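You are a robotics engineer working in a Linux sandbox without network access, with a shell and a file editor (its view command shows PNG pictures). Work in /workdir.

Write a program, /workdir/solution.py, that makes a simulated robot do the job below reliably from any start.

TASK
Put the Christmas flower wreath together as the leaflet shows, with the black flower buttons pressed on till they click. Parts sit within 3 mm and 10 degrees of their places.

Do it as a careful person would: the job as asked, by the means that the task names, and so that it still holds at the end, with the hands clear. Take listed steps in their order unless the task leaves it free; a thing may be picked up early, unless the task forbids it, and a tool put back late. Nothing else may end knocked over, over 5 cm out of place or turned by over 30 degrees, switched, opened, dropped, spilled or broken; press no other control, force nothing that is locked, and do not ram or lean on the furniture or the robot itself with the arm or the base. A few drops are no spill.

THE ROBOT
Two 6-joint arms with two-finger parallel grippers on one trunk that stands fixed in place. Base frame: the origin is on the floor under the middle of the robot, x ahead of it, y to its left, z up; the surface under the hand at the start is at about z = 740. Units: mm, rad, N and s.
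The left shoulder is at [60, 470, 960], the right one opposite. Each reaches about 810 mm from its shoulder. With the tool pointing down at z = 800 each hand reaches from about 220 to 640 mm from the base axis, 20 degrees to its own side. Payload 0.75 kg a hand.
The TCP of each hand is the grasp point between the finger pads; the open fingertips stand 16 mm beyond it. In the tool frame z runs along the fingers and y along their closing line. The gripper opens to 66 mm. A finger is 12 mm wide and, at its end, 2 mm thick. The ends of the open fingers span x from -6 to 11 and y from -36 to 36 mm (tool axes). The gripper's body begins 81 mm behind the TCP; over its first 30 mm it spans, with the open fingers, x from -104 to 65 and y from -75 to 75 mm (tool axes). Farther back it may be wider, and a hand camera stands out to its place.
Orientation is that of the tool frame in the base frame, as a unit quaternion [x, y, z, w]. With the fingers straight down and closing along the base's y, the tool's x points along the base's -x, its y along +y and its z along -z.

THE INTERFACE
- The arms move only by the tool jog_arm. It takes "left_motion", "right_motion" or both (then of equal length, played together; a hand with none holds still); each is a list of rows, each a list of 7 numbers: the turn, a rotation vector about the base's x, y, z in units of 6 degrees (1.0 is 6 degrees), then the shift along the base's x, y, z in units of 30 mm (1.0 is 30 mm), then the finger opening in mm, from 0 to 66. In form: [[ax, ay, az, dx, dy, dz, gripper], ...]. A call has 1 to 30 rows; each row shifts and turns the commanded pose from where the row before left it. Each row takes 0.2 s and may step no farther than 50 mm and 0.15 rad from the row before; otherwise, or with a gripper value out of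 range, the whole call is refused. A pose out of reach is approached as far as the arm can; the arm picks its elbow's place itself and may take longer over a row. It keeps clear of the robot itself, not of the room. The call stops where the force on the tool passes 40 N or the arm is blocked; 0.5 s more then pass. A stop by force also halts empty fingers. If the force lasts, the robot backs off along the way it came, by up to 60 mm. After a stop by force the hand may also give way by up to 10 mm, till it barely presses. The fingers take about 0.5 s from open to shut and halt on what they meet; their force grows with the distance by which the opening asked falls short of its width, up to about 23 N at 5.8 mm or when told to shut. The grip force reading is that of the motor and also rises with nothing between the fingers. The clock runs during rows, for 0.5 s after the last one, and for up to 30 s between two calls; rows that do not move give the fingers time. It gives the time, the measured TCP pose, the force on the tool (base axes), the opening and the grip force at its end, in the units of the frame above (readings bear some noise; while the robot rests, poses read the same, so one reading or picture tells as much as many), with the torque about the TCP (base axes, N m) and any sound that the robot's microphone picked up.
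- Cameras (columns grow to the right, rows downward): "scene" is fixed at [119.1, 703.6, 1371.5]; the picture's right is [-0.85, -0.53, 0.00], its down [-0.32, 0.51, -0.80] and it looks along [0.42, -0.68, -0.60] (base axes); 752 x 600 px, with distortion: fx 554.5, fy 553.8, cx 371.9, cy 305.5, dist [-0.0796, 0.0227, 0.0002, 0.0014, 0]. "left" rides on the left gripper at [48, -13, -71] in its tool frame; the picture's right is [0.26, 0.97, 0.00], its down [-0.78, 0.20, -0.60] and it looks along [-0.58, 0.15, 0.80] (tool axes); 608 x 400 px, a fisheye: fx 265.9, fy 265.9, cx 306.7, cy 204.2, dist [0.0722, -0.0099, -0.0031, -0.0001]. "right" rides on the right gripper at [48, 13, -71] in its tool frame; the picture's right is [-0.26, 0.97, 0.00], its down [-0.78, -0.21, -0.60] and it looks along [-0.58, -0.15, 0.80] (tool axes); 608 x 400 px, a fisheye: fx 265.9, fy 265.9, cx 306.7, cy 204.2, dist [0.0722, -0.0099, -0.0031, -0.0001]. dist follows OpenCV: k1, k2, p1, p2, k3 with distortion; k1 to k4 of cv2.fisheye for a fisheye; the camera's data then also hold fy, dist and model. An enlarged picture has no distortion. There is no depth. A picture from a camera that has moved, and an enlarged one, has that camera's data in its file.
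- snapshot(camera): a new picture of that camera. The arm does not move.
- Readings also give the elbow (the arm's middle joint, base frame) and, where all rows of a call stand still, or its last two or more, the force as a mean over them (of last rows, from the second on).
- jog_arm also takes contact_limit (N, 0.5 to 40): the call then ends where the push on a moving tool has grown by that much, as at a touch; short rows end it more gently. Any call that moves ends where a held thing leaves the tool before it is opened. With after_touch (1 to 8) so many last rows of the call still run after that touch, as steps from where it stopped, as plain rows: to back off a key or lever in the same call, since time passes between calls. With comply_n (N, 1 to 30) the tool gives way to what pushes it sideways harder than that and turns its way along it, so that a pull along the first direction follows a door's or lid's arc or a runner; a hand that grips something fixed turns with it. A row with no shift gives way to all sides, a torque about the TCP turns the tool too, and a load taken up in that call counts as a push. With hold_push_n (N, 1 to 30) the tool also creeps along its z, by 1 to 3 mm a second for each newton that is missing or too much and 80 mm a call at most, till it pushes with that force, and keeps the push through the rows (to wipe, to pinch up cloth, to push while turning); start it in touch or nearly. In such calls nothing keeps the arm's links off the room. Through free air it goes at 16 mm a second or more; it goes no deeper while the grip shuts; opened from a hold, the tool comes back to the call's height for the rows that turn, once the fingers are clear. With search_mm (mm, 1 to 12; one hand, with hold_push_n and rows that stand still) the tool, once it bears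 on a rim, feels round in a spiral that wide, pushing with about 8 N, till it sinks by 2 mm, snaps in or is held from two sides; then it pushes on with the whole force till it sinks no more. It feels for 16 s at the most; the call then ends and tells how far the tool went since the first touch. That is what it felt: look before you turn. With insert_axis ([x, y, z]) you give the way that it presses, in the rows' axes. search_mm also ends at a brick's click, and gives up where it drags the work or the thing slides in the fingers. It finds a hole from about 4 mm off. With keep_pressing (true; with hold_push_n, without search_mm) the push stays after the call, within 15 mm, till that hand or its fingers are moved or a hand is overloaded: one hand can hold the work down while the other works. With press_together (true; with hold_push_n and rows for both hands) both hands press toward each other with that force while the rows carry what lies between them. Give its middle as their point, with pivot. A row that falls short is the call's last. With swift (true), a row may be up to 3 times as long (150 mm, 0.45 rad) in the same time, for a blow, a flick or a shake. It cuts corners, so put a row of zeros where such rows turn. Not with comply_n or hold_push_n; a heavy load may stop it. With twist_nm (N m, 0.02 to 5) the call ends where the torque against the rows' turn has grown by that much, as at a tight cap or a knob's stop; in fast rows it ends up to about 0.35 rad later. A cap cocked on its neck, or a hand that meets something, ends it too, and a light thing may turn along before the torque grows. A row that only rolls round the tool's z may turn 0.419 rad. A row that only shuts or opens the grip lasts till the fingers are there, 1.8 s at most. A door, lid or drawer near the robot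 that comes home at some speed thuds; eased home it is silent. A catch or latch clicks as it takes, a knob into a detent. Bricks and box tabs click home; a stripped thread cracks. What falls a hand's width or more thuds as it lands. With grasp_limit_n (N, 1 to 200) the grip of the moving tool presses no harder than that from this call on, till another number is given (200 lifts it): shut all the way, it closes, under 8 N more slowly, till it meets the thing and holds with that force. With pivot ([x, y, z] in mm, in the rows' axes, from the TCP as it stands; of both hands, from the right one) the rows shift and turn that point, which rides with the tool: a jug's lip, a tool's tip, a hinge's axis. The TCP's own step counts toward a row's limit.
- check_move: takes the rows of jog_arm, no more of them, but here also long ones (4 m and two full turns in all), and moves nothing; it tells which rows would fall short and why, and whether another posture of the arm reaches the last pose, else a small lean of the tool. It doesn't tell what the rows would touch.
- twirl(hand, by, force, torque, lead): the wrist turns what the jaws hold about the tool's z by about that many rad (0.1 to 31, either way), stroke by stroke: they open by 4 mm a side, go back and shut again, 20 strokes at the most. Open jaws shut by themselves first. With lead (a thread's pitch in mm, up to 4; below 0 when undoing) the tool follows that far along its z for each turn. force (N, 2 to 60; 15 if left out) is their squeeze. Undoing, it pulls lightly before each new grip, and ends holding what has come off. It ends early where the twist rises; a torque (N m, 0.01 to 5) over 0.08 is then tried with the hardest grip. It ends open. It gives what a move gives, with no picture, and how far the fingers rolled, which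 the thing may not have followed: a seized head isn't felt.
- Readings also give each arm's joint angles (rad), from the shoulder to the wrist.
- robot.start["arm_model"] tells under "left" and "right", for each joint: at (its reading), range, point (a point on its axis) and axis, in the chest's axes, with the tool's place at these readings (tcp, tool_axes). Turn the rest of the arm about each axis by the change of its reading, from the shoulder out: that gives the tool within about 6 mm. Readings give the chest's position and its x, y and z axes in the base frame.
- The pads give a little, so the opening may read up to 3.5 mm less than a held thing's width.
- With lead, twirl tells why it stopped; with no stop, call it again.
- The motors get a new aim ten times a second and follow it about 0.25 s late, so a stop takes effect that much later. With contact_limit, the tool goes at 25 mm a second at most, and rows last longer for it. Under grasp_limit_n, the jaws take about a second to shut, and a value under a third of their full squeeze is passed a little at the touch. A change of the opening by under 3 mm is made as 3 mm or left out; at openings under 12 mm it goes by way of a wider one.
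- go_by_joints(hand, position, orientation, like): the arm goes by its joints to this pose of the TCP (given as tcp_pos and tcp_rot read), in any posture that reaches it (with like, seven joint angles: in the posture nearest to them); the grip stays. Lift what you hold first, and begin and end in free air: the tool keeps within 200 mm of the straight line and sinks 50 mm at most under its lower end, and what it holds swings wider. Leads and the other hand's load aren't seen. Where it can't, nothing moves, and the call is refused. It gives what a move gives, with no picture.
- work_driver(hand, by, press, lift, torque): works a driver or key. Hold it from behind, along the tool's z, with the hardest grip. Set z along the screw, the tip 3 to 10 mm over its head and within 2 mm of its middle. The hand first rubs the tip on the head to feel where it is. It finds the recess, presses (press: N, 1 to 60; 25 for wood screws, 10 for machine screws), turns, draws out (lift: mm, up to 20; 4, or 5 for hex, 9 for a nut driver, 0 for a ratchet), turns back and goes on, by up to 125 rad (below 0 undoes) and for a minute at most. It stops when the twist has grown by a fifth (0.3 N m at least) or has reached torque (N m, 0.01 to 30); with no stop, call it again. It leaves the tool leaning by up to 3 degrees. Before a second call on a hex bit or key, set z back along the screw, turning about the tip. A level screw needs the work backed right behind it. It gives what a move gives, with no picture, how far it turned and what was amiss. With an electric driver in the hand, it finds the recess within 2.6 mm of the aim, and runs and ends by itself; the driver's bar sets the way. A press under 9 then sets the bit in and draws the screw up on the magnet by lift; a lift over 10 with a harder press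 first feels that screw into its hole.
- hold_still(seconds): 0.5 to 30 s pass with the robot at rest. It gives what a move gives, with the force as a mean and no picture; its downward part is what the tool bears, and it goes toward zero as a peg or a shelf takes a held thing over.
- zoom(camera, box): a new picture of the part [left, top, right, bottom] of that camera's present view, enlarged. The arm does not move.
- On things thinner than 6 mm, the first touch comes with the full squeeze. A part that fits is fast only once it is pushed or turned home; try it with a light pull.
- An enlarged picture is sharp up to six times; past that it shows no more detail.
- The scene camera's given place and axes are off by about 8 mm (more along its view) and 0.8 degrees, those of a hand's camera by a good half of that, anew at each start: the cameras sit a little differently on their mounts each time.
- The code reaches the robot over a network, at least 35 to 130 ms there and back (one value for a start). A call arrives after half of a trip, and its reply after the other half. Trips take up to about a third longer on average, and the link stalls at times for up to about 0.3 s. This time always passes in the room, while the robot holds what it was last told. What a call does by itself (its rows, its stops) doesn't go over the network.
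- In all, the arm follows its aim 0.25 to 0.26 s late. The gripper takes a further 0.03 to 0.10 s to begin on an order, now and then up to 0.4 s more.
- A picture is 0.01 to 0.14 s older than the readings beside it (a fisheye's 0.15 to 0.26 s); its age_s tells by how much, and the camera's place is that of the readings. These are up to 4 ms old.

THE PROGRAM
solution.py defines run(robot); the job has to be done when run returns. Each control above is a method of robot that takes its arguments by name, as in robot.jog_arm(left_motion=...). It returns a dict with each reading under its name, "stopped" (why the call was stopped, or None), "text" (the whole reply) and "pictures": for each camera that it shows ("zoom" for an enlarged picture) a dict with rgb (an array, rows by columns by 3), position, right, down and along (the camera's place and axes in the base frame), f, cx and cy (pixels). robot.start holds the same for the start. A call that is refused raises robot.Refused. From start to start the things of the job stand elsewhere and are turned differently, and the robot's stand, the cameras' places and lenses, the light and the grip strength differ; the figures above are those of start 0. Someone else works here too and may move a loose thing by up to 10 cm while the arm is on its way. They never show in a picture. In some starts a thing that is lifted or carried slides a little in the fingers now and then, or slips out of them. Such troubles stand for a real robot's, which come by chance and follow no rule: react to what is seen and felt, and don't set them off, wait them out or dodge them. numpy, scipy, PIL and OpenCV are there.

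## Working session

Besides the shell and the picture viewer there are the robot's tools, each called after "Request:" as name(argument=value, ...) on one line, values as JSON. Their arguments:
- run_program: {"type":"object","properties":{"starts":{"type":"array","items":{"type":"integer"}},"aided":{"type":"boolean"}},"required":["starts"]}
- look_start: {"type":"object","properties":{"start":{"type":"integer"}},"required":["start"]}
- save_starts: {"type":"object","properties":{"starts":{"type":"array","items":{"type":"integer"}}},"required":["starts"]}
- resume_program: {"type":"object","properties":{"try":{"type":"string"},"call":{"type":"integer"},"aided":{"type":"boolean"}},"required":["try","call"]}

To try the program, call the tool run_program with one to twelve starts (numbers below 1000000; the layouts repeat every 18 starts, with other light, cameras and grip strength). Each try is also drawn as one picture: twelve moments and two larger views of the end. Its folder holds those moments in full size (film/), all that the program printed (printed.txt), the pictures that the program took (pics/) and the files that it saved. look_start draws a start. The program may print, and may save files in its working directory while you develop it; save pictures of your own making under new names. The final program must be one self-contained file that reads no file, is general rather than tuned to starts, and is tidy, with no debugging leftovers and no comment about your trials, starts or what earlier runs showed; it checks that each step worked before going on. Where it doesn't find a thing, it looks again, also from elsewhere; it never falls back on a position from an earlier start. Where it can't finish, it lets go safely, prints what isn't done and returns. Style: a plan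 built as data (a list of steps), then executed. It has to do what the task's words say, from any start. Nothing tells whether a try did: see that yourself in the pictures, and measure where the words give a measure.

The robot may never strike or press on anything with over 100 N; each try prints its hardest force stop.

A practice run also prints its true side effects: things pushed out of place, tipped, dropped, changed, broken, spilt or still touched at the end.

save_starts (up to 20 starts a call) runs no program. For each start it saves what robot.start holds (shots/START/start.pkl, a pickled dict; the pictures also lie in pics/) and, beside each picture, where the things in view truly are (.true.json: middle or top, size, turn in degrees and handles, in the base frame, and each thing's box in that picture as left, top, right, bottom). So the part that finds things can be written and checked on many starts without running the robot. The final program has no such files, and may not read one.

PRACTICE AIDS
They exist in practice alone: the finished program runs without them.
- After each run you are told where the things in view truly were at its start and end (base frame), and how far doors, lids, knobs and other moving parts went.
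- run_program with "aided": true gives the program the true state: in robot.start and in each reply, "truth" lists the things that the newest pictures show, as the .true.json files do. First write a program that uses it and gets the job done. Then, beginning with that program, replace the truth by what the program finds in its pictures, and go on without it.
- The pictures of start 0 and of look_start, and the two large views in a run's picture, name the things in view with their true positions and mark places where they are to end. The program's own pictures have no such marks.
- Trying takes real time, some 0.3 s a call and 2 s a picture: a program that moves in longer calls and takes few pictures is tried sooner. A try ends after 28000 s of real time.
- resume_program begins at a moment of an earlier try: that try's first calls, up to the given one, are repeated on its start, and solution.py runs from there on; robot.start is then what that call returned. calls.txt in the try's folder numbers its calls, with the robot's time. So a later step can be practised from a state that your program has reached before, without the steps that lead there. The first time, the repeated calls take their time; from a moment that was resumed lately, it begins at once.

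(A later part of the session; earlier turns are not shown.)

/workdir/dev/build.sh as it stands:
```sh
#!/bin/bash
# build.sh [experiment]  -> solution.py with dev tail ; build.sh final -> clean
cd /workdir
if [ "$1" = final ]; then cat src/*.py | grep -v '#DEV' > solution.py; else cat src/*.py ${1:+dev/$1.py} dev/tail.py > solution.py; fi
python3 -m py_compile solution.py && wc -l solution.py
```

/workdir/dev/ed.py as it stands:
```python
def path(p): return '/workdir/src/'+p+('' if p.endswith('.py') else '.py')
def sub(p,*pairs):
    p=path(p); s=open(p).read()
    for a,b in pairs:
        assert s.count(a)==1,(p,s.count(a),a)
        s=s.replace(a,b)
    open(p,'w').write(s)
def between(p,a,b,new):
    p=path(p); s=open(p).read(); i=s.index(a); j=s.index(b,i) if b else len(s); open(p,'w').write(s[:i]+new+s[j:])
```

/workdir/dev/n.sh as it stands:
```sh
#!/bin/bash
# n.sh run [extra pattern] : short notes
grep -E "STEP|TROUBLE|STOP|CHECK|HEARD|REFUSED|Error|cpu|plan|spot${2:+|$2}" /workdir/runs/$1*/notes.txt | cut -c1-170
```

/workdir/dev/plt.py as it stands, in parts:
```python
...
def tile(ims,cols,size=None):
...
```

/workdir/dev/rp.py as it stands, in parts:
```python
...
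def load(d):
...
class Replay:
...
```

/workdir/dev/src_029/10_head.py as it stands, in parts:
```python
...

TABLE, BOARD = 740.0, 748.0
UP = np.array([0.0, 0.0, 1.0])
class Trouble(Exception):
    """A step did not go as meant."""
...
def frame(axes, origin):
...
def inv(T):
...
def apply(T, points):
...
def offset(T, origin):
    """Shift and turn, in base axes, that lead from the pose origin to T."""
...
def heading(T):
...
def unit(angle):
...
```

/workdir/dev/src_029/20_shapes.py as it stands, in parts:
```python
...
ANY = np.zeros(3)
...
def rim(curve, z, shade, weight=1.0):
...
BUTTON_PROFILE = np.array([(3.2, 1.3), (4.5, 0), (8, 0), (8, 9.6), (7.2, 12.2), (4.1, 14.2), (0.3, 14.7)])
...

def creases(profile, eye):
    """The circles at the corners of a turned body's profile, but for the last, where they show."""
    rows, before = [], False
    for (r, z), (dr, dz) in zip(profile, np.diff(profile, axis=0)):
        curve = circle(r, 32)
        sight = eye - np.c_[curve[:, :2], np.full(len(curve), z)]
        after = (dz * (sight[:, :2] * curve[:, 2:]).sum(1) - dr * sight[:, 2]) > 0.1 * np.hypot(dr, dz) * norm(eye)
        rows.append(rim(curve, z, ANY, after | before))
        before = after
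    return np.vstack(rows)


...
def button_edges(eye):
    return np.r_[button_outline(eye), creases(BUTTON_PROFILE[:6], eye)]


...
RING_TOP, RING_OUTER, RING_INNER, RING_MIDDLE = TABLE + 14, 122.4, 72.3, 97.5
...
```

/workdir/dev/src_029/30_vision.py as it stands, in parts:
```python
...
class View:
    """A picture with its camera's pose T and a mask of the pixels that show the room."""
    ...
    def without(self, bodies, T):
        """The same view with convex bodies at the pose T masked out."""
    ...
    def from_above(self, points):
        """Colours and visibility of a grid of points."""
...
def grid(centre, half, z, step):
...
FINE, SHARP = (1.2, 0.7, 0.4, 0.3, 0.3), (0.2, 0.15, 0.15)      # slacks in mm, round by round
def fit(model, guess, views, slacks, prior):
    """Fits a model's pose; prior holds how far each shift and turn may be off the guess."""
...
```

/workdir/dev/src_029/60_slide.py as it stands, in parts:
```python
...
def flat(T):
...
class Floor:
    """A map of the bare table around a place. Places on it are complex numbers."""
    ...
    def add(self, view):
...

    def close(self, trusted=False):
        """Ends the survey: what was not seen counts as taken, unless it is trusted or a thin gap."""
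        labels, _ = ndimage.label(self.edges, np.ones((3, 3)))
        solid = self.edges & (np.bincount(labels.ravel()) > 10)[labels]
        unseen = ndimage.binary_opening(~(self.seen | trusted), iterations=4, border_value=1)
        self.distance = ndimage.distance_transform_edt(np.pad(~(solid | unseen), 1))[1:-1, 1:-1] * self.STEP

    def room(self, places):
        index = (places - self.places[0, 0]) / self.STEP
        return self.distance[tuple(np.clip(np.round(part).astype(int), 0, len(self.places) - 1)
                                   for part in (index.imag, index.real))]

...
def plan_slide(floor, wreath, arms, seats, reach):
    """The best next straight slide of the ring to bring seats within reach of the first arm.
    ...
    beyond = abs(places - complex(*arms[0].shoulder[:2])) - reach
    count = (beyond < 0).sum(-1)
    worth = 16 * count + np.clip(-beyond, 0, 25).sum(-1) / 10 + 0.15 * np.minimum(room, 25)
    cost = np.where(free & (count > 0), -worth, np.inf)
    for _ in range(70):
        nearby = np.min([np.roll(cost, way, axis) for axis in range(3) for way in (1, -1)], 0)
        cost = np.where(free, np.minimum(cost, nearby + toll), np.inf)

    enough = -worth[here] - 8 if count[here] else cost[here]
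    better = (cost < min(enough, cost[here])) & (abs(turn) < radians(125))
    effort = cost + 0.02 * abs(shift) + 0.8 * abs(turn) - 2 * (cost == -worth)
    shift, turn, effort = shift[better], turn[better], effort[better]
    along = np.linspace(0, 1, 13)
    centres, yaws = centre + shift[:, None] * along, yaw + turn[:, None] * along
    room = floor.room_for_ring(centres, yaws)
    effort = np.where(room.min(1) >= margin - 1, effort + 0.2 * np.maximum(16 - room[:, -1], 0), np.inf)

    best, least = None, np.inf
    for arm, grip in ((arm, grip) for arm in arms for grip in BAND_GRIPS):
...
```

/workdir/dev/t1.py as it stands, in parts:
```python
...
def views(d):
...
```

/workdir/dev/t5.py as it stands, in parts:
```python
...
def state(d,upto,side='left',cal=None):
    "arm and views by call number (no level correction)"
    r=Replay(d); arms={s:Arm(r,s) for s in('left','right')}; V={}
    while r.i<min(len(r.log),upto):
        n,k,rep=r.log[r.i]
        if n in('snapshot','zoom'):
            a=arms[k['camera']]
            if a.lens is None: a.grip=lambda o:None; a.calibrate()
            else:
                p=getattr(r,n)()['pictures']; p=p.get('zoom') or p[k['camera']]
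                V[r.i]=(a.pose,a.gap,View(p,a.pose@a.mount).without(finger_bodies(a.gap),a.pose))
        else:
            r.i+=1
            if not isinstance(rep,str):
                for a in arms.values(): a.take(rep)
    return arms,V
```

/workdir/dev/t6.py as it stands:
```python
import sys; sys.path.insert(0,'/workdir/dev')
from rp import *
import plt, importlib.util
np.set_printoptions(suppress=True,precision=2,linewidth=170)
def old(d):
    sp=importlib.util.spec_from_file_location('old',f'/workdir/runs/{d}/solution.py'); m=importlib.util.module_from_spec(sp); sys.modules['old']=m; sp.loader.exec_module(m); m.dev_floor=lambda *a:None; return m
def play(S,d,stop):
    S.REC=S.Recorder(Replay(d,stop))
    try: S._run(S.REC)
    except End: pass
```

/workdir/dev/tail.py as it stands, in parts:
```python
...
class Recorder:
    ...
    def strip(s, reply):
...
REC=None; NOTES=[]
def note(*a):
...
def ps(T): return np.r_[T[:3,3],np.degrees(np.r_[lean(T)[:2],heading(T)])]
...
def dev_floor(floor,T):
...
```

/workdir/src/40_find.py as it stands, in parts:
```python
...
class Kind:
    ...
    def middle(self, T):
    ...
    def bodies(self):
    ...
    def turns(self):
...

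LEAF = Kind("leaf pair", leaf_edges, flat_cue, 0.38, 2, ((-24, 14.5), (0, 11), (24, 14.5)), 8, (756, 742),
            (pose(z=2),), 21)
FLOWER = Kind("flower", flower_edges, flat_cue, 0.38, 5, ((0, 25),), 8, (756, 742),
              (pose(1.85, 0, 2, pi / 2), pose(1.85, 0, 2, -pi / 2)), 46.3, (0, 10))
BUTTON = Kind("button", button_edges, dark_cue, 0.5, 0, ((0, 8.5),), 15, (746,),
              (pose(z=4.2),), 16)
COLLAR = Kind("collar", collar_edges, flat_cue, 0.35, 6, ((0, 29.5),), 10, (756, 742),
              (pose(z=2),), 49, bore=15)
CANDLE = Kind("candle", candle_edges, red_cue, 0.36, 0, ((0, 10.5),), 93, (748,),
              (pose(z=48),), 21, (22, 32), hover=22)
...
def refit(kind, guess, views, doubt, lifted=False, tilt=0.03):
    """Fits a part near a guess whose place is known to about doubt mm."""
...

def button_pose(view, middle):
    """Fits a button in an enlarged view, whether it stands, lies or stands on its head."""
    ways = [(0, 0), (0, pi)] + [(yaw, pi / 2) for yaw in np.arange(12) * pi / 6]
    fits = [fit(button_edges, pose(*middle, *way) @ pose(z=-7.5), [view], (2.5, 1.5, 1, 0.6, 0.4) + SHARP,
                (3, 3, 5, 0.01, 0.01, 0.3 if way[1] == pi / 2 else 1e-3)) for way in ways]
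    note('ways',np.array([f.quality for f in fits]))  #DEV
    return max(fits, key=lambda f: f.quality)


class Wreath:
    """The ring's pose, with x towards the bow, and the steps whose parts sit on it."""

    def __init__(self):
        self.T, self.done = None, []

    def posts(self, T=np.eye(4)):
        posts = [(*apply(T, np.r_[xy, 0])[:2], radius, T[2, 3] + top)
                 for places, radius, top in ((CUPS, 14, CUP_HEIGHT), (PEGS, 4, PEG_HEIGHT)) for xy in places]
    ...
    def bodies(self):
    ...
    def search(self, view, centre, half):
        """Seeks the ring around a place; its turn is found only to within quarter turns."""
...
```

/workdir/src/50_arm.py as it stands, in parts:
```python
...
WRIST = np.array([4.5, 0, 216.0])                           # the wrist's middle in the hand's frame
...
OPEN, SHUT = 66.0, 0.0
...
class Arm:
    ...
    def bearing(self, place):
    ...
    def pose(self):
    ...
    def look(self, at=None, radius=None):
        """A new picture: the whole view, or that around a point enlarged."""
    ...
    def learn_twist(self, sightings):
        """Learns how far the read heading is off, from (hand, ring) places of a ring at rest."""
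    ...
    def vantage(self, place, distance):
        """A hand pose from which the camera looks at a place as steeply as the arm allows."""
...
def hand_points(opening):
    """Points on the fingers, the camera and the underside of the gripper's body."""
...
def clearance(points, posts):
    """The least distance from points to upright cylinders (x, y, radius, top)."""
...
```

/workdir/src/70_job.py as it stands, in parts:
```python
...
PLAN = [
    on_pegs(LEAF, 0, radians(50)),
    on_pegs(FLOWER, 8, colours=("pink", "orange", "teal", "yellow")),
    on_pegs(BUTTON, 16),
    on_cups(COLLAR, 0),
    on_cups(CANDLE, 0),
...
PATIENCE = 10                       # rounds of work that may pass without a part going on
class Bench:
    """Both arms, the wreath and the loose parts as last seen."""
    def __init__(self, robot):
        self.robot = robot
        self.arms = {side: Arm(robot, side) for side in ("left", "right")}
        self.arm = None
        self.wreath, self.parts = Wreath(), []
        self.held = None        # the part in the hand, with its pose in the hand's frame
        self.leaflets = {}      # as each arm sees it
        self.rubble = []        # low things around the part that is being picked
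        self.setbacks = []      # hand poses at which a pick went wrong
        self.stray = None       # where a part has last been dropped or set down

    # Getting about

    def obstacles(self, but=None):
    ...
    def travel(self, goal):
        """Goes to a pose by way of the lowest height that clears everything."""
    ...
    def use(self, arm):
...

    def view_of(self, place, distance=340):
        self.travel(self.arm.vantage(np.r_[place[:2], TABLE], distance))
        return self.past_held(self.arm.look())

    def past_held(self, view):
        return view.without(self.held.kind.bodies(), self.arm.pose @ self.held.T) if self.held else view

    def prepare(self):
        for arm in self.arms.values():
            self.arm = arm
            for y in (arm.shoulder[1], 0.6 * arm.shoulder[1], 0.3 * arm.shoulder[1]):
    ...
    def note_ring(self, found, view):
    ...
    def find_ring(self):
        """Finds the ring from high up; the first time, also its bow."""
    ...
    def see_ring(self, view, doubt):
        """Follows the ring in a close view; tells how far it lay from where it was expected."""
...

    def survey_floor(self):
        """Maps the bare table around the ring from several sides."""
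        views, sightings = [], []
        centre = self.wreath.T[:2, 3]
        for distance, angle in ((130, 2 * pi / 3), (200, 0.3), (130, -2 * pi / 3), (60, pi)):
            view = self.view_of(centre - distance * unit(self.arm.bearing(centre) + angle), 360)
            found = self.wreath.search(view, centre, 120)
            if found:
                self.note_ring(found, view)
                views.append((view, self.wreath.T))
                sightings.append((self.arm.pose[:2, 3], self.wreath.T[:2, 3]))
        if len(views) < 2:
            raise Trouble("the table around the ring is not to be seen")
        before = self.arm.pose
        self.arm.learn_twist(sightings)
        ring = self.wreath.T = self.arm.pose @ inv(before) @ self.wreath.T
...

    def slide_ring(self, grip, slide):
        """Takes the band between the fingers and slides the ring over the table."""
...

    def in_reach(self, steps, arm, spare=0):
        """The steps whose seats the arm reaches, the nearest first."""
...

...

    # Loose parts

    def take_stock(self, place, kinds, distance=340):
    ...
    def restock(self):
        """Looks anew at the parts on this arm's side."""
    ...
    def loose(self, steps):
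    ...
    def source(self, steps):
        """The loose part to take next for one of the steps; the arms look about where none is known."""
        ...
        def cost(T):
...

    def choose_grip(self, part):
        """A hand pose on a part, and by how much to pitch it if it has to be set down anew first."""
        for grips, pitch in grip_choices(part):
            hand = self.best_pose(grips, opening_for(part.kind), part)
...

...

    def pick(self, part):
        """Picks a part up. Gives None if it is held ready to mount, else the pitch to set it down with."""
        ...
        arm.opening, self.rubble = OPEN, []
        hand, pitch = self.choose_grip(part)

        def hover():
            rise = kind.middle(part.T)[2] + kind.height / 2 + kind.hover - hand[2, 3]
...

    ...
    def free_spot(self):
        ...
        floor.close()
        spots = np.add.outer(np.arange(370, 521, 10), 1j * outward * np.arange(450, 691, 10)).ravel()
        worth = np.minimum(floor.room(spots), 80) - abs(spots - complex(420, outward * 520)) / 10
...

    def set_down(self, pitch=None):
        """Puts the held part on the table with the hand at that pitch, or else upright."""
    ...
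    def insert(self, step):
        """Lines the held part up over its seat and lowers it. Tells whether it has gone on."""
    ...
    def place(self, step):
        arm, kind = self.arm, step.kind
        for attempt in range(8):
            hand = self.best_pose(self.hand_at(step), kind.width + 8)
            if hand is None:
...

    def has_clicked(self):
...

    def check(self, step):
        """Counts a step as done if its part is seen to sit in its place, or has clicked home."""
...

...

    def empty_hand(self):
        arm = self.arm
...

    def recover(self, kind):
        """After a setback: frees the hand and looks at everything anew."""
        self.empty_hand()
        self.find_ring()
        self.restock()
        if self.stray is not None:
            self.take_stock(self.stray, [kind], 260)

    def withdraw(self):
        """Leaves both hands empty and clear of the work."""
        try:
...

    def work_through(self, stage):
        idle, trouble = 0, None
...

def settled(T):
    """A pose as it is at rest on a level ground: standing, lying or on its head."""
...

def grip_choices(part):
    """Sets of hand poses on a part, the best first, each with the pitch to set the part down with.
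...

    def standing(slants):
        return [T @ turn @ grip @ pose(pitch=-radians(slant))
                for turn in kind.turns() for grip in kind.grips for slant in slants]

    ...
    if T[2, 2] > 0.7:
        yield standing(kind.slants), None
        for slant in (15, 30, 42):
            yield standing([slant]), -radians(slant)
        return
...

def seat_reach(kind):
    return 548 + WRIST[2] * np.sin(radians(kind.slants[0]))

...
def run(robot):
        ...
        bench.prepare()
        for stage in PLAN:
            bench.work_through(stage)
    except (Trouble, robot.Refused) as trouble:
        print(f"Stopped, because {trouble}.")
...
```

```bash
cd /workdir && dev/n.sh 030_start123 'see |ways|at grip|sink' | awk -F'[][ ]' '$2>=462 && $2<=600' | grep -v sink | cut -c1-140; dev/n.sh 030_start114 'see |ways|at grip' | awk -F'[][ ]' '$2>=495 && $2<=560' | cut -c1-140
cat > dev/harvest.py <<'EOF'
"harvest.py run: replays a run, keeps button views and ring views"
import sys; sys.path.insert(0,'/workdir/dev')
from t6 import *
import pickle,zlib
d=sys.argv[1]; S=old(d); out={'pose':[],'refit':[],'ring':[]}
def pack(v):
    x=dict(v.__dict__); x['slopes']={}; x['rgb']=cv2.imencode('.png',v.rgb)[1]; x['mask']=cv2.imencode('.png',v.mask)[1]; x['T']=v.T.copy(); return x
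bp,rf,nr=S.button_pose,S.refit,S.Bench.note_ring
def f(view,middle):
    r=bp(view,middle); out['pose'].append((d,S.REC.n,pack(view),middle,r.T,r.quality)); return r
def g(kind,guess,views,doubt,*a,**k):
    r=rf(kind,guess,views,doubt,*a,**k)
    if kind is S.BUTTON and doubt<5: out['refit'].append((d,S.REC.n,pack(views[0]),guess,r.T,r.quality,doubt))
    return r
steps=[s for st in S.PLAN for s in st]
def h(self,found,view):
    nr(self,found,view)
    if not self.held and self.arm.pose[2,3]>830: out['ring'].append((d,S.REC.n,pack(view),self.wreath.T.copy(),[steps.index(s) for s in self.wreath.done]))
S.button_pose,S.refit,S.Bench.note_ring=f,g,h
play(S,d,None)
pickle.dump(out,open(f'/workdir/dev/h_{d}.pkl','wb'))
EOF
cat >> dev/t5.py <<'EOF'
def unpack(x):
    v=View.__new__(View); v.__dict__.update(x); v.rgb=cv2.imdecode(x['rgb'],1); v.mask=cv2.imdecode(x['mask'],0); v.slopes={}; return v
def harvest(key,pat='*'):
    import pickle
    return [o for f in sorted(glob.glob(f'/workdir/dev/h_{pat}.pkl')) for o in pickle.load(open(f,'rb'))[key]]
EOF
(export OMP_NUM_THREADS=1 OPENBLAS_NUM_THREADS=1; ls runs | grep ^030 | xargs -P2 -n1 python3 dev/harvest.py > /tmp/harvest.log 2>&1 &) ; K=0.85 C=0,0,400,400 python3 dev/pp.py 030_start114 359 411 495
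```

```text
[462 625] ways [0.27 0.19 0.25 0.32 0.24 0.18 0.24 0.22 0.41 0.47 0.44 0.11 0.28 0.28]
[462 625] see [ 581.94  396.36  746.95   54.15  -71.66 -142.93] 0.47 [0.14 0.2  0.56 0.01 0.01 0.01]
[462 625] TROUBLE what looked like a button is none
[473 641] STEP button None [ -0.  -97.5  16.    0.    0.  -90. ]
[477 645] ways [0.25 0.17 0.36 0.23 0.29 0.15 0.2  0.16 0.15 0.67 0.24 0.16 0.19 0.21]
[477 645] see [ 583.52  396.3   742.77   55.1   -71.62 -142.46] 0.67 [0.09 0.13 0.42 0.01 0.01 0.01]
[481 651] ways [0.2  0.22 0.19 0.23 0.18 0.21 0.18 0.11 0.16 0.5  0.46 0.23 0.17 0.16]
[481 651] see [ 578.76  406.97  743.39   55.93  -70.52 -141.59] 0.50 [0.35 0.38 0.34 0.01 0.01 0.01]
[486 662] at grip [ 0.79  0.41 -0.1 ] [-2.95  3.22  0.11] 0.81
[494 673] spot (370+640j) 82.61
[507 694] STEP button None [ -0.  -97.5  16.    0.    0.  -90. ]
[511 698] ways [0.85 0.45 0.18 0.28 0.25 0.2  0.19 0.17 0.18 0.24 0.19 0.18 0.19 0.29]
[511 698] see [374.65 647.73 739.28   0.7   -0.39  -0.  ] 0.85 [0.09 0.09 0.3  0.01 0.01 0.  ]
[514 703] at grip [-0.93  0.32 -0.03] [ 1.21 -0.64 -0.11] 0.81
[534 731] HEARD snap
[539 735] CHECK button [-0.37  0.22  0.17  0.61  0.3  -0.  ] 0.81
[556 762] plan -12.81 0 7 1156 -7.64 left [ -7.44 -64.07   0.  ]
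[578 802] plan -18.06 1 7 0 inf None 0
[578 802] STEP collar None [ 68.94 -68.94   0.     0.     0.   -45.  ]
[581 807] see [ 340.83 -222.63  758.61    0.06    0.19   51.06] 0.81 [0.17 0.14 0.4  0.01 0.01 0.  ]
[584 812] at grip [-1.29 -0.08 -0.79] [0.34 0.35 0.33] 0.79
[495 704] ways [0.38 0.38 0.25 0.19 0.18 0.24 0.15 0.18 0.21 0.23 0.15 0.14 0.19 0.18]
[495 704] see [413.57 450.27 756.57 -37.19 175.98  23.87] 0.38 [0.14 0.04 0.34 0.01 0.01 0.  ]
[495 704] TROUBLE what looked like a button is none
[506 720] STEP button None [97.5  0.  16.   0.   0.   0. ]
[510 725] ways [0.84 0.46 0.22 0.19 0.27 0.17 0.19 0.2  0.17 0.18 0.17 0.19 0.18 0.21]
[510 725] see [409.43 449.49 755.84   0.05  -0.81  -0.  ] 0.84 [0.09 0.06 0.23 0.01 0.01 0.  ]
[514 729] ways [0.86 0.51 0.2  0.24 0.19 0.19 0.21 0.16 0.18 0.17 0.17 0.18 0.19 0.2 ]
[514 729] see [409.21 448.81 755.73   0.31  -0.35   0.  ] 0.86 [0.07 0.06 0.26 0.   0.01 0.  ]
[516 732] at grip [-1.26  0.63 -0.99] [ 0.65 -0.42 -0.09] 0.83
[533 755] HEARD snap
[538 758] CHECK button [-0.39  0.09  0.41  0.42  0.25  0.  ] 0.74
[555 786] plan inf 0 7 0 inf None 0
[555 786] TROUBLE the ring cannot be brought within reach
```

View /workdir/pics/a.png

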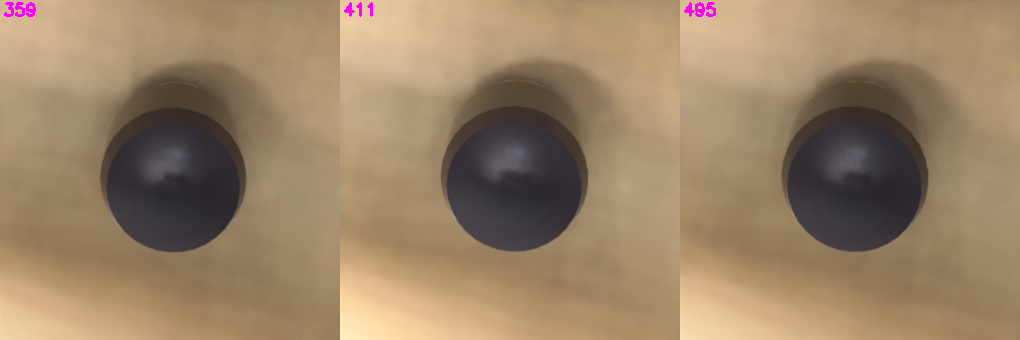

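```bash
cd /workdir && cat > /tmp/c.py <<'EOF'
import sys; sys.path.insert(0,'/workdir/dev')
from t5 import *
ims=[]
for s in (108,109,110,111,112,114,115,116,117,118,120,123):
    d=f'030_start{s}'; r=Replay(d); n=[i for i,(nm,k,_) in enumerate(r.log[:40]) if nm=='snapshot' and k['camera']=='right']
    arms,V=state(d,32)
    g=grid((450,-500),380,740,2.0); acc=np.zeros(g.shape,np.uint8)
    for i in V:
        if r.log[i-1][1]['camera']!='right': continue
        im,seen=V[i][2].from_above(g); acc[seen]=im[seen]
    im=np.ascontiguousarray(acc[::-1,:,::-1]); cv2.rectangle(im,(150,165),(225,285),(255,0,255)); cv2.putText(im,str(s),(3,15),0,0.55,(255,0,255),2); ims.append(im)
cv2.imwrite('/workdir/pics/a.png',plt.tile(ims,4))
EOF
python3 /tmp/c.py
```

```text
(no output)
```

View /workdir/pics/a.png

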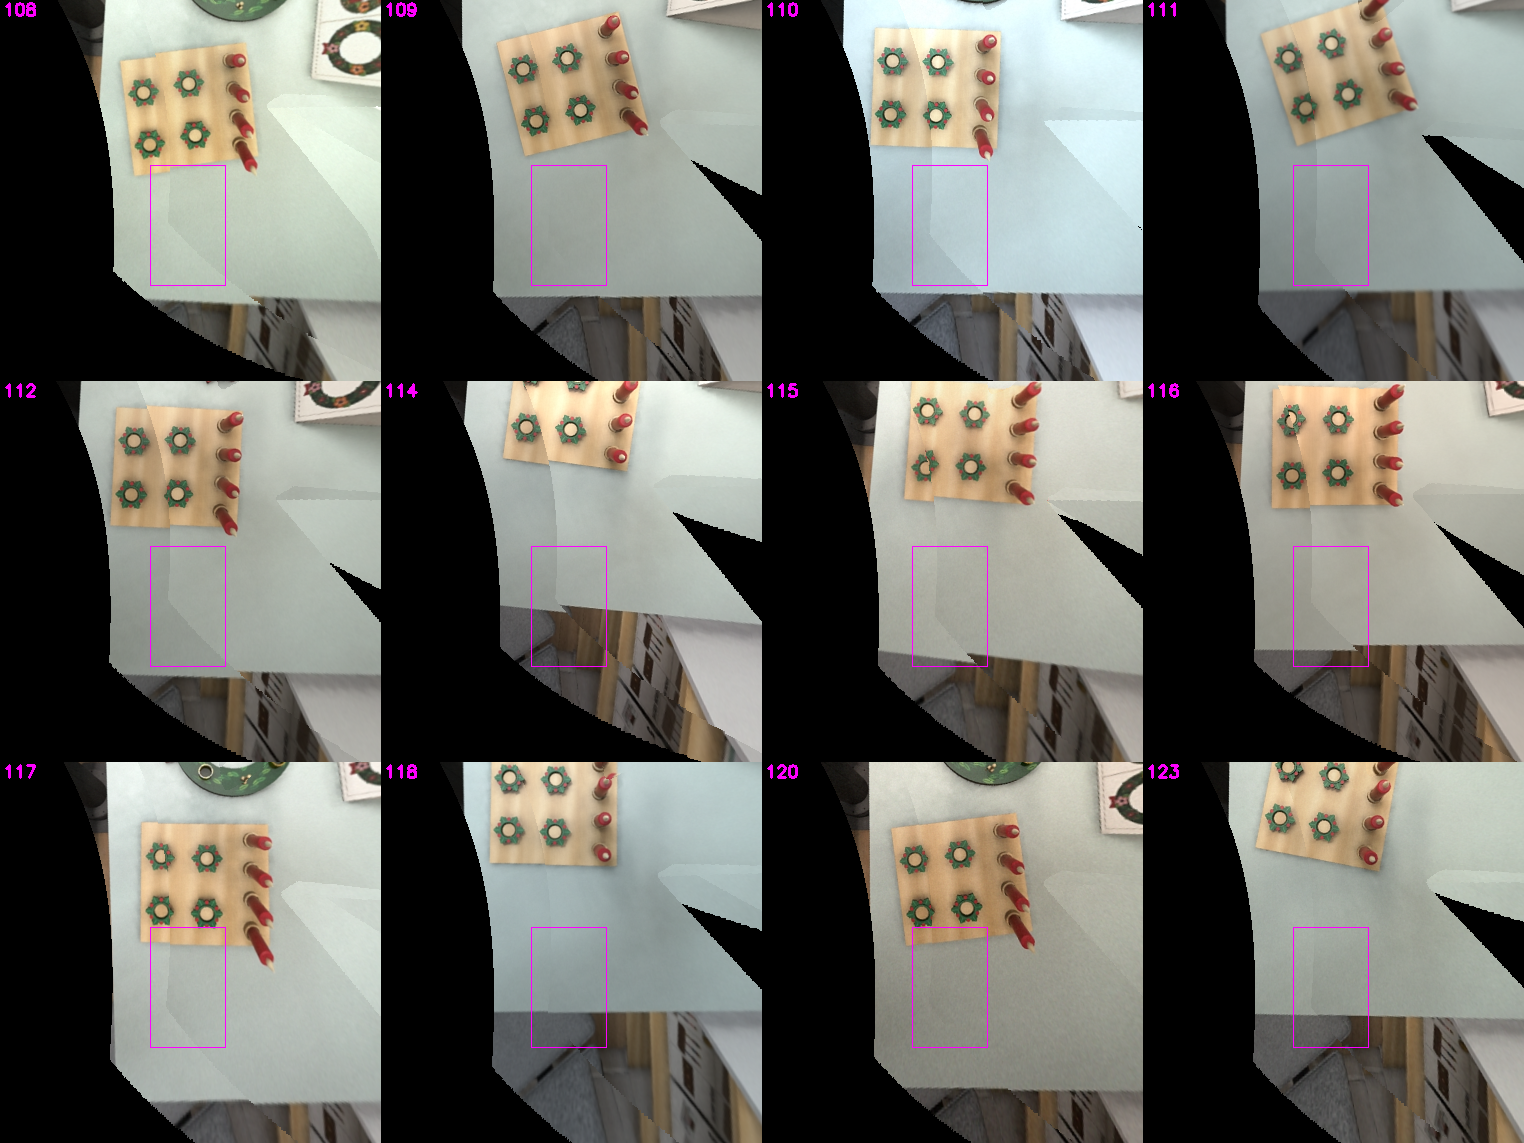

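```bash
cd /workdir && cp -r src dev/src_030 && cat > /tmp/e.py <<'EOF'
import sys; sys.path.insert(0,'/workdir/dev')
from ed import *
between('60_slide','    def close(self','    def room(self','''    def trust(self, place, radius):
        self.seen |= abs(self.places - place) < radius

    def blind_spot(self, radius):
        """The middle of the widest unseen patch within a radius; None if there are only thin gaps."""
        width = ndimage.distance_transform_edt(~self.seen) * self.STEP
        width[abs(self.places - self.places.mean()) > radius] = 0
        return self.points.reshape(-1, 3)[width.argmax(), :2] if width.max() > 12 else None

    def close(self):
        """Ends the survey: what was not seen counts as taken, unless it is a thin gap."""
        labels, _ = ndimage.label(self.edges, np.ones((3, 3)))
        solid = self.edges & (np.bincount(labels.ravel()) > 10)[labels]
        unseen = ndimage.binary_opening(~self.seen, iterations=9, border_value=1)
        self.distance = ndimage.distance_transform_edt(np.pad(~(solid | unseen), 1))[1:-1, 1:-1] * self.STEP

''')
sub('60_slide',('''    enough = -worth[here] - 8 if count[here] else cost[here]
    better = (cost < min(enough, cost[here])) & (abs(turn) < radians(125))
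''','''    better = (cost < cost[here]) & (abs(turn) < radians(125))
    if count[here]:
        better &= (cost < -worth[here] - 8) & ((count > count[here]) | (cost < cost[here] - 2.5))
'''))
between('70_job','    def survey_floor(self)','    def slide_ring','''    def sight_ring(self, places):
        """Looks at places around the ring. Yields each view that shows it, with the hand's and the ring's pose."""
        for place in places:
            view = self.view_of(place, 360)
            found = self.wreath.search(view, self.wreath.T[:2, 3], 120)
            if found:
                self.note_ring(found, view)
                yield view, self.arm.pose, self.wreath.T

    def survey_floor(self):
        """Maps the bare table around the ring from several sides."""
        arm, wreath = self.arm, self.wreath
        centre = wreath.T[:2, 3]
        sides = (130, 2 * pi / 3), (200, 0.3), (130, -2 * pi / 3), (60, pi)
        sights = list(self.sight_ring(centre - r * unit(arm.bearing(centre) + angle) for r, angle in sides))
        if len(sights) < 2:
            raise Trouble("the table around the ring is not to be seen")
        before = arm.pose
        arm.learn_twist([(hand[:2, 3], ring[:2, 3]) for _, hand, ring in sights])
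        wreath.T = arm.pose @ inv(before) @ wreath.T
        level = pose(*wreath.T[:2, 3], RING_TOP, heading(wreath.T))
        floor = Floor(level[:2, 3])
        floor.trust(flat(level), RING_OUTER + 22)
        floor.trust(flat(level @ pose(130)), 50)
        for extra in range(3, -1, -1):
            for view, _, ring in sights:
                view.T = level @ inv(ring) @ view.T
                floor.add(view.without(wreath.bodies(), level))
            spot = floor.blind_spot(230)
            if spot is None or not extra:
                break
            note('blind',spot)  #DEV
            sights = self.sight_ring([spot])
        floor.close()
        dev_floor(floor,level)  #DEV
        return floor

''')
between('70_job','    def in_reach(self','    # Loose parts','''    def distance_to(self, step):
        return norm((self.wreath.T @ step.seat)[:2, 3] - self.arm.shoulder[:2])

    def slants_for(self, step):
        """The slants of the hand with which the arm reaches a seat."""
        return [slant for slant in step.kind.slants if self.distance_to(step) < seat_reach(slant) + 12]

    def bring_ring(self, steps):
        """Slides and turns the ring until the arm reaches as many of the seats as it can."""
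        arm, floor = self.arm, self.survey_floor()
        arms = sorted(self.arms.values(), key=lambda other: other is not arm)
        for _ in range(6):
            plan = plan_slide(floor, self.wreath, arms, [s.seat for s in steps], seat_reach(steps[0].kind.slants[0]))
            if plan is None:
                break
            mover, grip, slide = plan
            self.use(mover)
            self.slide_ring(grip, slide)
            self.use(arm)

    def next_seat(self, steps):
        """The step to do next, with its seat brought within reach.

        A candle keeps the hand from the band beside it, so all cups are brought near beforehand
        where that can be done, and the farthest is filled first.
        """
        kind = steps[0].kind

        def handy():
            return [step for step in steps if kind.slants[0] in self.slants_for(step)]

        if len(handy()) < (len(steps) if kind is CANDLE else 1):
            self.bring_ring(steps)
        steps = [step for step in steps if self.slants_for(step)]
        if not steps:
            raise Trouble("the ring cannot be brought within reach")
        return (max if kind is CANDLE else min)(steps, key=self.distance_to)

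''')
sub('70_job',
('def choose_grip(self, part):','def choose_grip(self, part, slants):'),
('in grip_choices(part):','in grip_choices(part, slants):'),
('def pick(self, part):','def pick(self, part, slants):'),
('''        hand, pitch = self.choose_grip(part)

''','''        hand, pitch = self.choose_grip(part, slants)

'''),
('            hand, pitch = self.choose_grip(part)\n','            hand, pitch = self.choose_grip(part, slants)\n'),
('def grip_choices(part):','def grip_choices(part, slants):'),
('''    def standing(slants):
        return [T @ turn @ grip @ pose(pitch=-radians(slant))
                for turn in kind.turns() for grip in kind.grips for slant in slants]''','''    def standing(*degrees):
        return [T @ turn @ grip @ pose(pitch=-radians(slant))
                for turn in kind.turns() for grip in kind.grips for slant in degrees]'''),
('standing(kind.slants), None','standing(*slants), None'),('standing([slant])','standing(slant)'),
('''def seat_reach(kind):
    return 548 + WRIST[2] * np.sin(radians(kind.slants[0]))''','''def seat_reach(slant):
    return 548 + WRIST[2] * np.sin(radians(slant))'''),
('np.arange(450, 691, 10)','np.arange(400, 761, 10)'),
('for attempt in range(8):\n            hand','for attempt in range(6):\n            hand'),
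)
between('70_job','    def check(self, step)','    def empty_hand','''    def is_seated(self, step, view):
        kind, seat = step.kind, self.wreath.T @ step.seat
        found = refit(kind, seat, [view], 3)
        error = offset(found.T, seat)
        note('CHECK',step.kind.name,ps(inv(seat)@found.T),found.quality,round(found.support))  #DEV
        return found.quality > kind.least and norm(error[:3]) < 2.8 and norm(error[3:]) < radians(8)

    def inspect(self, step):
        """Looks closely at a seat, if need be from several sides, for its part sitting there."""
        for shift in (0, 40, -40):
            seat = (self.wreath.T @ step.seat)[:3, 3]
            self.travel(self.arm.vantage(seat + np.r_[shift * unit(self.arm.bearing(seat) + 2), 0], 200))
            view = self.arm.look()
            if self.see_ring(view, 6) == np.inf:
                self.find_ring()
            elif self.is_seated(step, view):
                return True
        return False

    def take_back(self, step):
        self.wreath.done.remove(step)
        self.stray = (self.wreath.T @ step.seat)[:2, 3]
        raise Trouble(f"the {step.kind.name} does not sit in its place")

    def check(self, step):
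        """Counts a step as done if its part has clicked home, or is seen to sit in its place."""
        self.wreath.done.append(step)
        if step.kind is BUTTON:
            seated = self.has_clicked()
        else:
            view = self.arm.look()
            seated = self.see_ring(view, 1.5) < np.inf and self.is_seated(step, view) or self.inspect(step)
        if not seated:
            self.take_back(step)
        self.stray, self.setbacks = None, []

    def review(self):
        """Makes sure that the parts which lie open on the wreath still sit in their places."""
        tops = {tuple(step.seat[:2, 3].round()): step for step in self.wreath.done}
        steps = [step for step in tops.values() if step.kind is not BUTTON and self.redone.count(step) < 2]
        if not steps:
            return
        view = self.view_of(self.wreath.T[:2, 3], 250)
        if self.see_ring(view, 8) == np.inf:
            view = self.find_ring()
        note('REVIEW')  #DEV
        for step in [step for step in steps if not self.is_seated(step, view)]:
            if not self.inspect(step):
                self.redone.append(step)
                self.take_back(step)

    # The course of the work

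    def advance(self, todo):
        """Mounts one of the parts that are still to go on, or lays it better for that."""
        self.use(self.arms[self.source(todo).side])
        step = self.next_seat([step for step in todo if any(p.side == self.arm.side for p in self.loose([step]))])
        note('STEP',step.kind.name,step.colour,ps(step.seat),self.distance_to(step))  #DEV
        part = self.source([step])
        try:
            pitch = self.pick(part, self.slants_for(step))
        except Trouble:
            self.setbacks.append(frame(self.arm.pose[:3, :3], part.T[:3, 3]))
            raise
        if pitch is None:
            self.place(step)
        else:
            self.set_down(pitch)

''')
between('70_job','    def recover(self','    def withdraw','''    def recover(self, kind):
        """After a setback: frees the hand and looks at everything anew."""
        self.empty_hand()
        self.find_ring()
        self.restock()
        if self.stray is not None:
            self.take_stock(self.stray, [kind], 260)
        self.review()

''')
between('70_job','    def work_through','def settled','''    def due(self, plan):
        """The steps still to do in the first stage that is not complete."""
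        missing = ([step for step in stage if step not in self.wreath.done] for stage in plan)
        return next(filter(None, missing), [])

    def work_through(self, plan):
        most, idle, trouble = 0, 0, None
        while todo := self.due(plan):
            if idle == PATIENCE:
                raise trouble or Trouble(f"the {todo[0].kind.name} will not stand up")
            try:
                if trouble:
                    self.recover(todo[0].kind)
                trouble = None
                self.advance(todo)
                if all(step in self.wreath.done for step in todo):
                    self.review()
            except Trouble as setback:
                note('TROUBLE',setback)  #DEV
                trouble = setback
            idle = 0 if len(self.wreath.done) > most else idle + 1
            most = max(most, len(self.wreath.done))


''')
sub('70_job',('''        for stage in PLAN:
            bench.work_through(stage)
''','''        bench.work_through(PLAN)
'''),
('''        self.stray = None       # where a part has last been dropped or set down
''','''        self.stray = None       # where a part has last been dropped or set down
        self.redone = []        # steps whose parts were found out of place afterwards
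'''))
sub('40_find',('(pose(z=2),), 49, bore=15)','(pose(z=2),), 49, (0, 15), bore=15)'))
EOF
python3 /tmp/e.py && dev/build.sh; ls dev/h_*; cat /tmp/harvest.log
```

```text
1941 solution.py
dev/h_030_start108.pkl
dev/h_030_start109.pkl
dev/h_030_start110.pkl
dev/h_030_start111.pkl
The wreath is complete.
Stopped, because the ring cannot be brought within reach.
Not mounted: a candle
Not mounted: a candle
The wreath is complete.
Stopped, because the ring cannot be brought within reach.
Not mounted: a collar
Not mounted: a collar
Not mounted: a collar
Not mounted: a collar
Not mounted: a candle
Not mounted: a candle
Not mounted: a candle
Not mounted: a candle
```

```bash
cd /workdir && cat > /tmp/e.py <<'EOF'
import sys; sys.path.insert(0,'/workdir/dev')
from ed import *
between('70_job','    def view_of(self','    def past_held','''    def view_of(self, place, distance=340):
        """A picture of a place, from farther off where the hand needs the room."""
        for extra in range(0, 101, 20):
            goal = self.arm.vantage(np.r_[place[:2], TABLE], distance + extra)
            if clearance(apply(goal, hand_points(OPEN)), self.obstacles()) > 25:
                break
        self.travel(goal)
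        return self.past_held(self.arm.look())

''')
sub('70_job',('''            seat = (self.wreath.T @ step.seat)[:3, 3]
            self.travel(self.arm.vantage(seat + np.r_[shift * unit(self.arm.bearing(seat) + 2), 0], 200))
            view = self.arm.look()
''','''            seat = (self.wreath.T @ step.seat)[:2, 3]
            view = self.view_of(seat + shift * unit(self.arm.bearing(seat) + 2), 205)
'''))
sub('20_shapes',('creases(BUTTON_PROFILE[:6], eye)]','creases(BUTTON_PROFILE[0 if eye[2] < 0 else 2:6], eye, 0.5)]'),
('def creases(profile, eye):','def creases(profile, eye, weight=1.0):'),
('rows.append(rim(curve, z, ANY, after | before))','rows.append(rim(curve, z, ANY, (after | before) * weight))'))
between('40_find','def button_pose','class Wreath','''def button_pose(view, middle):
    """Fits a button in an enlarged view, whether it stands, lies or stands on its head."""
    sight = (middle - view.T[:3, 3]) / (middle[2] - view.T[2, 3])
    places = [middle + sight * (ground + 7.5 - middle[2]) for ground in (TABLE, BOARD, STAND)]
    ways = [(0, 0), (0, pi)] + [(yaw, pi / 2) for yaw in np.arange(12) * pi / 6]

    def fitted(guess, slacks):
        lying = abs(guess[2, 2]) < 0.7
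        return fit(button_edges, guess, [view], slacks, (3, 3, 4, 0.025, 0.025, 0.3 if lying else 1e-3))

    rough = [fitted(pose(*place, *way) @ pose(z=-7.5), (1.6, 1, 0.6, 0.4)) for place in places for way in ways]
    fits = [fitted(f.T, (0.6, 0.4, 0.3) + SHARP) for f in sorted(rough, key=lambda f: -f.quality)[:8]]
    note('ways',np.array([[f.quality,f.T[2,2]] for f in fits]).T.ravel())  #DEV
    return max(fits, key=lambda f: f.quality)


''')
sub('10_head',('TABLE, BOARD = 740.0, 748.0','TABLE, BOARD, STAND = 740.0, 748.0, 756.0      # heights at which parts rest'))
sub('40_find',('8, (756, 742),\n            (pose(z=2),), 21)','8, (STAND, TABLE + 2),\n            (pose(z=2),), 21)'),
('8, (756, 742),\n              (pose(1.85','8, (STAND, TABLE + 2),\n              (pose(1.85'),('10, (756, 742)','10, (STAND, TABLE + 2)'),('15, (746,)','15, (BOARD - 2,)'),('93, (748,)','93, (BOARD,)'))
EOF
python3 /tmp/e.py && dev/build.sh; sleep 420; ls dev/h_*
```

```text
1952 solution.py
dev/h_030_start108.pkl
dev/h_030_start109.pkl
dev/h_030_start110.pkl
dev/h_030_start111.pkl
dev/h_030_start112.pkl
dev/h_030_start114.pkl
dev/h_030_start115.pkl
dev/h_030_start116.pkl
dev/h_030_start117.pkl
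dev/h_030_start118.pkl
dev/h_030_start120.pkl
dev/h_030_start123.pkl
```

```bash
cd /workdir && cat > /tmp/b.py <<'EOF'
import sys; sys.path.insert(0,'/workdir/dev')
from t5 import *
import time
seen=set()
for d,n,vd,mid,T,q in harvest('pose'):
    key=(d,tuple(np.round(mid[:2]/8)),round(q,1))
    if key in seen: continue
    seen.add(key)
    v=unpack(vd); t=time.time(); f=button_pose(v,mid); w=np.array(S.NOTES[-1].split('[')[-1].strip(']').split(),float).reshape(2,-1)
    other=w[0][abs(w[1]-f.T[2,2])>0.5]
    if f.quality<0.75 or abs(f.T[2,2]-T[2,2])>.3 or f.T[2,2]<.9 or other.max(initial=0)>0.55: print(d[-3:],n,'old %.2f %.1f new %.2f %.1f other %.2f'%(q,T[2,2],f.quality,f.T[2,2],other.max(initial=0)),f.T[:3,3]-T[:3,3],'%.1fs'%(time.time()-t))
print(len(seen))
Q=[]
for d,n,vd,g,T,q,doubt in harvest('refit'):
    f=refit(BUTTON,g,[unpack(vd)],doubt); Q.append((q,f.quality))
    if f.quality<0.58: print(d[-3:],n,doubt,'%.2f %.2f'%(q,f.quality),f.T[:3,3]-T[:3,3])
print(np.percentile(Q,[0,5,25,50],axis=0))
EOF
python3 /tmp/b.py
```

```text
108 436 old 0.81 1.0 new 0.82 1.0 other 0.59 [-0.01  0.    0.15] 0.5s
108 519 old 0.86 1.0 new 0.85 1.0 other 0.59 [ 0.01 -0.    0.12] 0.5s
108 601 old 0.89 1.0 new 0.89 1.0 other 0.63 [ 0.   -0.01  0.15] 0.5s
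109 402 old 0.86 1.0 new 0.85 1.0 other 0.59 [ 0.02 -0.    0.09] 0.5s
109 441 old 0.84 1.0 new 0.83 1.0 other 0.61 [-0.03 -0.01  0.21] 0.4s
109 525 old 0.82 1.0 new 0.83 1.0 other 0.58 [ 0.02 -0.01  0.19] 0.4s
109 530 old 0.85 1.0 new 0.83 1.0 other 0.58 [-0.02 -0.02  0.1 ] 0.4s
109 577 old 0.73 1.0 new 0.71 1.0 other 0.50 [0.03 0.02 0.1 ] 0.5s
109 636 old 0.81 1.0 new 0.80 1.0 other 0.59 [-0.02 -0.02  0.22] 0.5s
110 373 old 0.83 1.0 new 0.81 1.0 other 0.56 [-0.   -0.03  0.16] 0.5s
110 408 old 0.80 1.0 new 0.78 1.0 other 0.57 [ 0.   -0.02  0.16] 0.5s
110 489 old 0.90 1.0 new 0.86 1.0 other 0.62 [ 0.02 -0.04  0.09] 0.5s
110 524 old 0.85 1.0 new 0.85 1.0 other 0.59 [-0.02 -0.02  0.19] 0.5s
111 440 old 0.79 1.0 new 0.77 1.0 other 0.56 [-0.01 -0.01  0.16] 0.5s
111 492 old 0.86 1.0 new 0.84 1.0 other 0.58 [0.02 0.01 0.1 ] 0.5s
111 572 old 0.83 1.0 new 0.83 1.0 other 0.59 [-0.01 -0.01  0.17] 0.5s
111 675 old 0.85 1.0 new 0.84 1.0 other 0.61 [-0.02  0.01  0.19] 0.4s
112 422 old 0.84 1.0 new 0.81 1.0 other 0.56 [0.01 0.02 0.11] 0.4s
112 499 old 0.88 1.0 new 0.86 1.0 other 0.58 [ 0.03 -0.01  0.06] 0.5s
114 329 old 0.82 1.0 new 0.79 1.0 other 0.56 [ 0.   -0.01  0.22] 0.5s
114 359 old 0.38 -1.0 new 0.77 1.0 other 0.43 [-4.26 -1.   -0.49] 0.4s
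114 426 old 0.81 1.0 new 0.80 1.0 other 0.57 [-0.01 -0.01  0.21] 0.4s
114 514 old 0.86 1.0 new 0.83 1.0 other 0.58 [ 0.01 -0.01  0.07] 0.4s
115 352 old 0.84 1.0 new 0.85 1.0 other 0.59 [-0.02  0.03  0.19] 0.5s
115 384 old 0.92 1.0 new 0.90 1.0 other 0.62 [-0.    0.01  0.06] 0.5s
115 605 old 0.85 -1.0 new 0.83 -1.0 other 0.61 [-0.01  0.    0.03] 0.4s
115 609 old 0.59 -1.0 new 0.73 -1.0 other 0.40 [-0.5   2.51  1.63] 0.4s
115 613 old 0.59 -1.0 new 0.69 -1.0 other 0.39 [0.15 2.1  1.35] 0.4s
115 638 old 0.45 0.0 new 0.66 0.0 other 0.35 [-1.36 -0.65  2.51] 0.5s
115 656 old 0.40 -0.0 new 0.65 -0.0 other 0.00 [-0.29 -1.1   3.  ] 0.5s
115 674 old 0.48 0.0 new 0.66 -0.0 other 0.00 [ 0.12 -0.11  0.18] 0.5s
115 764 old 0.43 -0.0 new 0.61 -0.0 other 0.00 [-0.08  0.38  1.15] 0.4s
116 645 old 0.68 1.0 new 0.80 1.0 other 0.61 [-0.27  0.07  0.17] 0.4s
116 672 old 0.80 1.0 new 0.79 1.0 other 0.56 [0.01 0.02 0.14] 0.4s
117 473 old 0.76 1.0 new 0.73 1.0 other 0.53 [ 0.03 -0.    0.2 ] 0.5s
117 596 old 0.86 1.0 new 0.85 1.0 other 0.61 [ 0.02 -0.    0.05] 0.5s
117 647 old 0.67 1.0 new 0.73 1.0 other 0.58 [-0.02 -0.06 -0.04] 0.5s
117 674 old 0.89 1.0 new 0.89 1.0 other 0.63 [ 0.02 -0.01  0.05] 0.4s
120 693 old 0.85 1.0 new 0.84 1.0 other 0.59 [-0.03 -0.01  0.22] 0.4s
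120 757 old 0.89 -1.0 new 0.87 -1.0 other 0.59 [-0.   -0.   -0.01] 0.4s
120 761 old 0.68 -1.0 new 0.39 1.0 other 0.34 [-2.79  4.78 -7.79] 0.5s
120 789 old 0.52 0.0 new 0.68 0.0 other 0.40 [-0.17 -0.2   0.45] 0.5s
120 810 old 0.52 0.0 new 0.70 -0.0 other 0.00 [ 0.04 -0.03  0.13] 0.4s
120 916 old 0.43 -0.0 new 0.68 -0.0 other 0.00 [-0.01 -0.53  1.54] 0.5s
120 934 old 0.33 -0.0 new 0.62 -0.0 other 0.28 [ 2.33 -1.07 -5.57] 0.4s
123 295 old 0.85 1.0 new 0.84 1.0 other 0.61 [0.01 0.01 0.07] 0.4s
123 360 old 0.86 1.0 new 0.85 1.0 other 0.57 [-0.04 -0.01  0.28] 0.5s
123 417 old 0.46 0.0 new 0.66 0.0 other 0.00 [-0.2  -0.04  0.34] 0.4s
123 447 old 0.44 0.0 new 0.61 -0.0 other 0.00 [ 0.09 -0.01 -0.2 ] 0.5s
123 477 old 0.67 -0.0 new 0.62 -0.0 other 0.29 [-0.21  0.29  1.34] 0.5s
123 481 old 0.50 -0.0 new 0.70 0.0 other 0.17 [-0.6  -0.61  0.4 ] 0.5s
72
108 459 2 0.55 0.52 [-0.    0.01  0.02]
108 535 2 0.62 0.57 [ 0.01 -0.01 -0.02]
108 539 2 0.59 0.54 [-0.03 -0.    0.01]
109 460 2 0.59 0.57 [ 0.    0.01 -0.  ]
109 553 2 0.59 0.57 [-0.28  0.12  0.35]
109 584 3 0.59 0.57 [-0.02 -0.   -0.05]
109 597 2 0.47 0.46 [ 0.   -0.01 -0.02]
109 652 2 0.55 0.53 [ 0.01 -0.   -0.03]
109 665 2 0.55 0.55 [ 0.02  0.   -0.03]
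110 545 2 0.60 0.55 [-0.03  0.01  0.04]
111 519 2 0.56 0.51 [-0.03  0.01  0.04]
112 558 2 0.62 0.57 [-0.03  0.01  0.04]
116 460 2 0.55 0.55 [0.01 0.   0.01]
116 496 2 0.60 0.56 [ 0.01 -0.01 -0.02]
116 500 2 0.51 0.40 [-0.81 -0.37  0.02]
116 686 2 0.60 0.57 [ 0.02 -0.01 -0.03]
117 488 2 0.60 0.57 [ 0.01 -0.   -0.01]
120 716 2 0.58 0.57 [-0.    0.    0.01]
120 764 3 0.60 0.55 [0.   0.01 0.01]
120 792 3 0.44 0.54 [-0.01  0.    0.03]
123 335 2 0.62 0.58 [ 0.01 -0.02 -0.04]
123 342 2 0.59 0.35 [-0.79 -0.06 -0.4 ]
123 526 2 0.62 0.58 [-0.   -0.   -0.01]
[[0.44 0.35]
 [0.59 0.56]
 [0.65 0.64]
 [0.72 0.7 ]]
```

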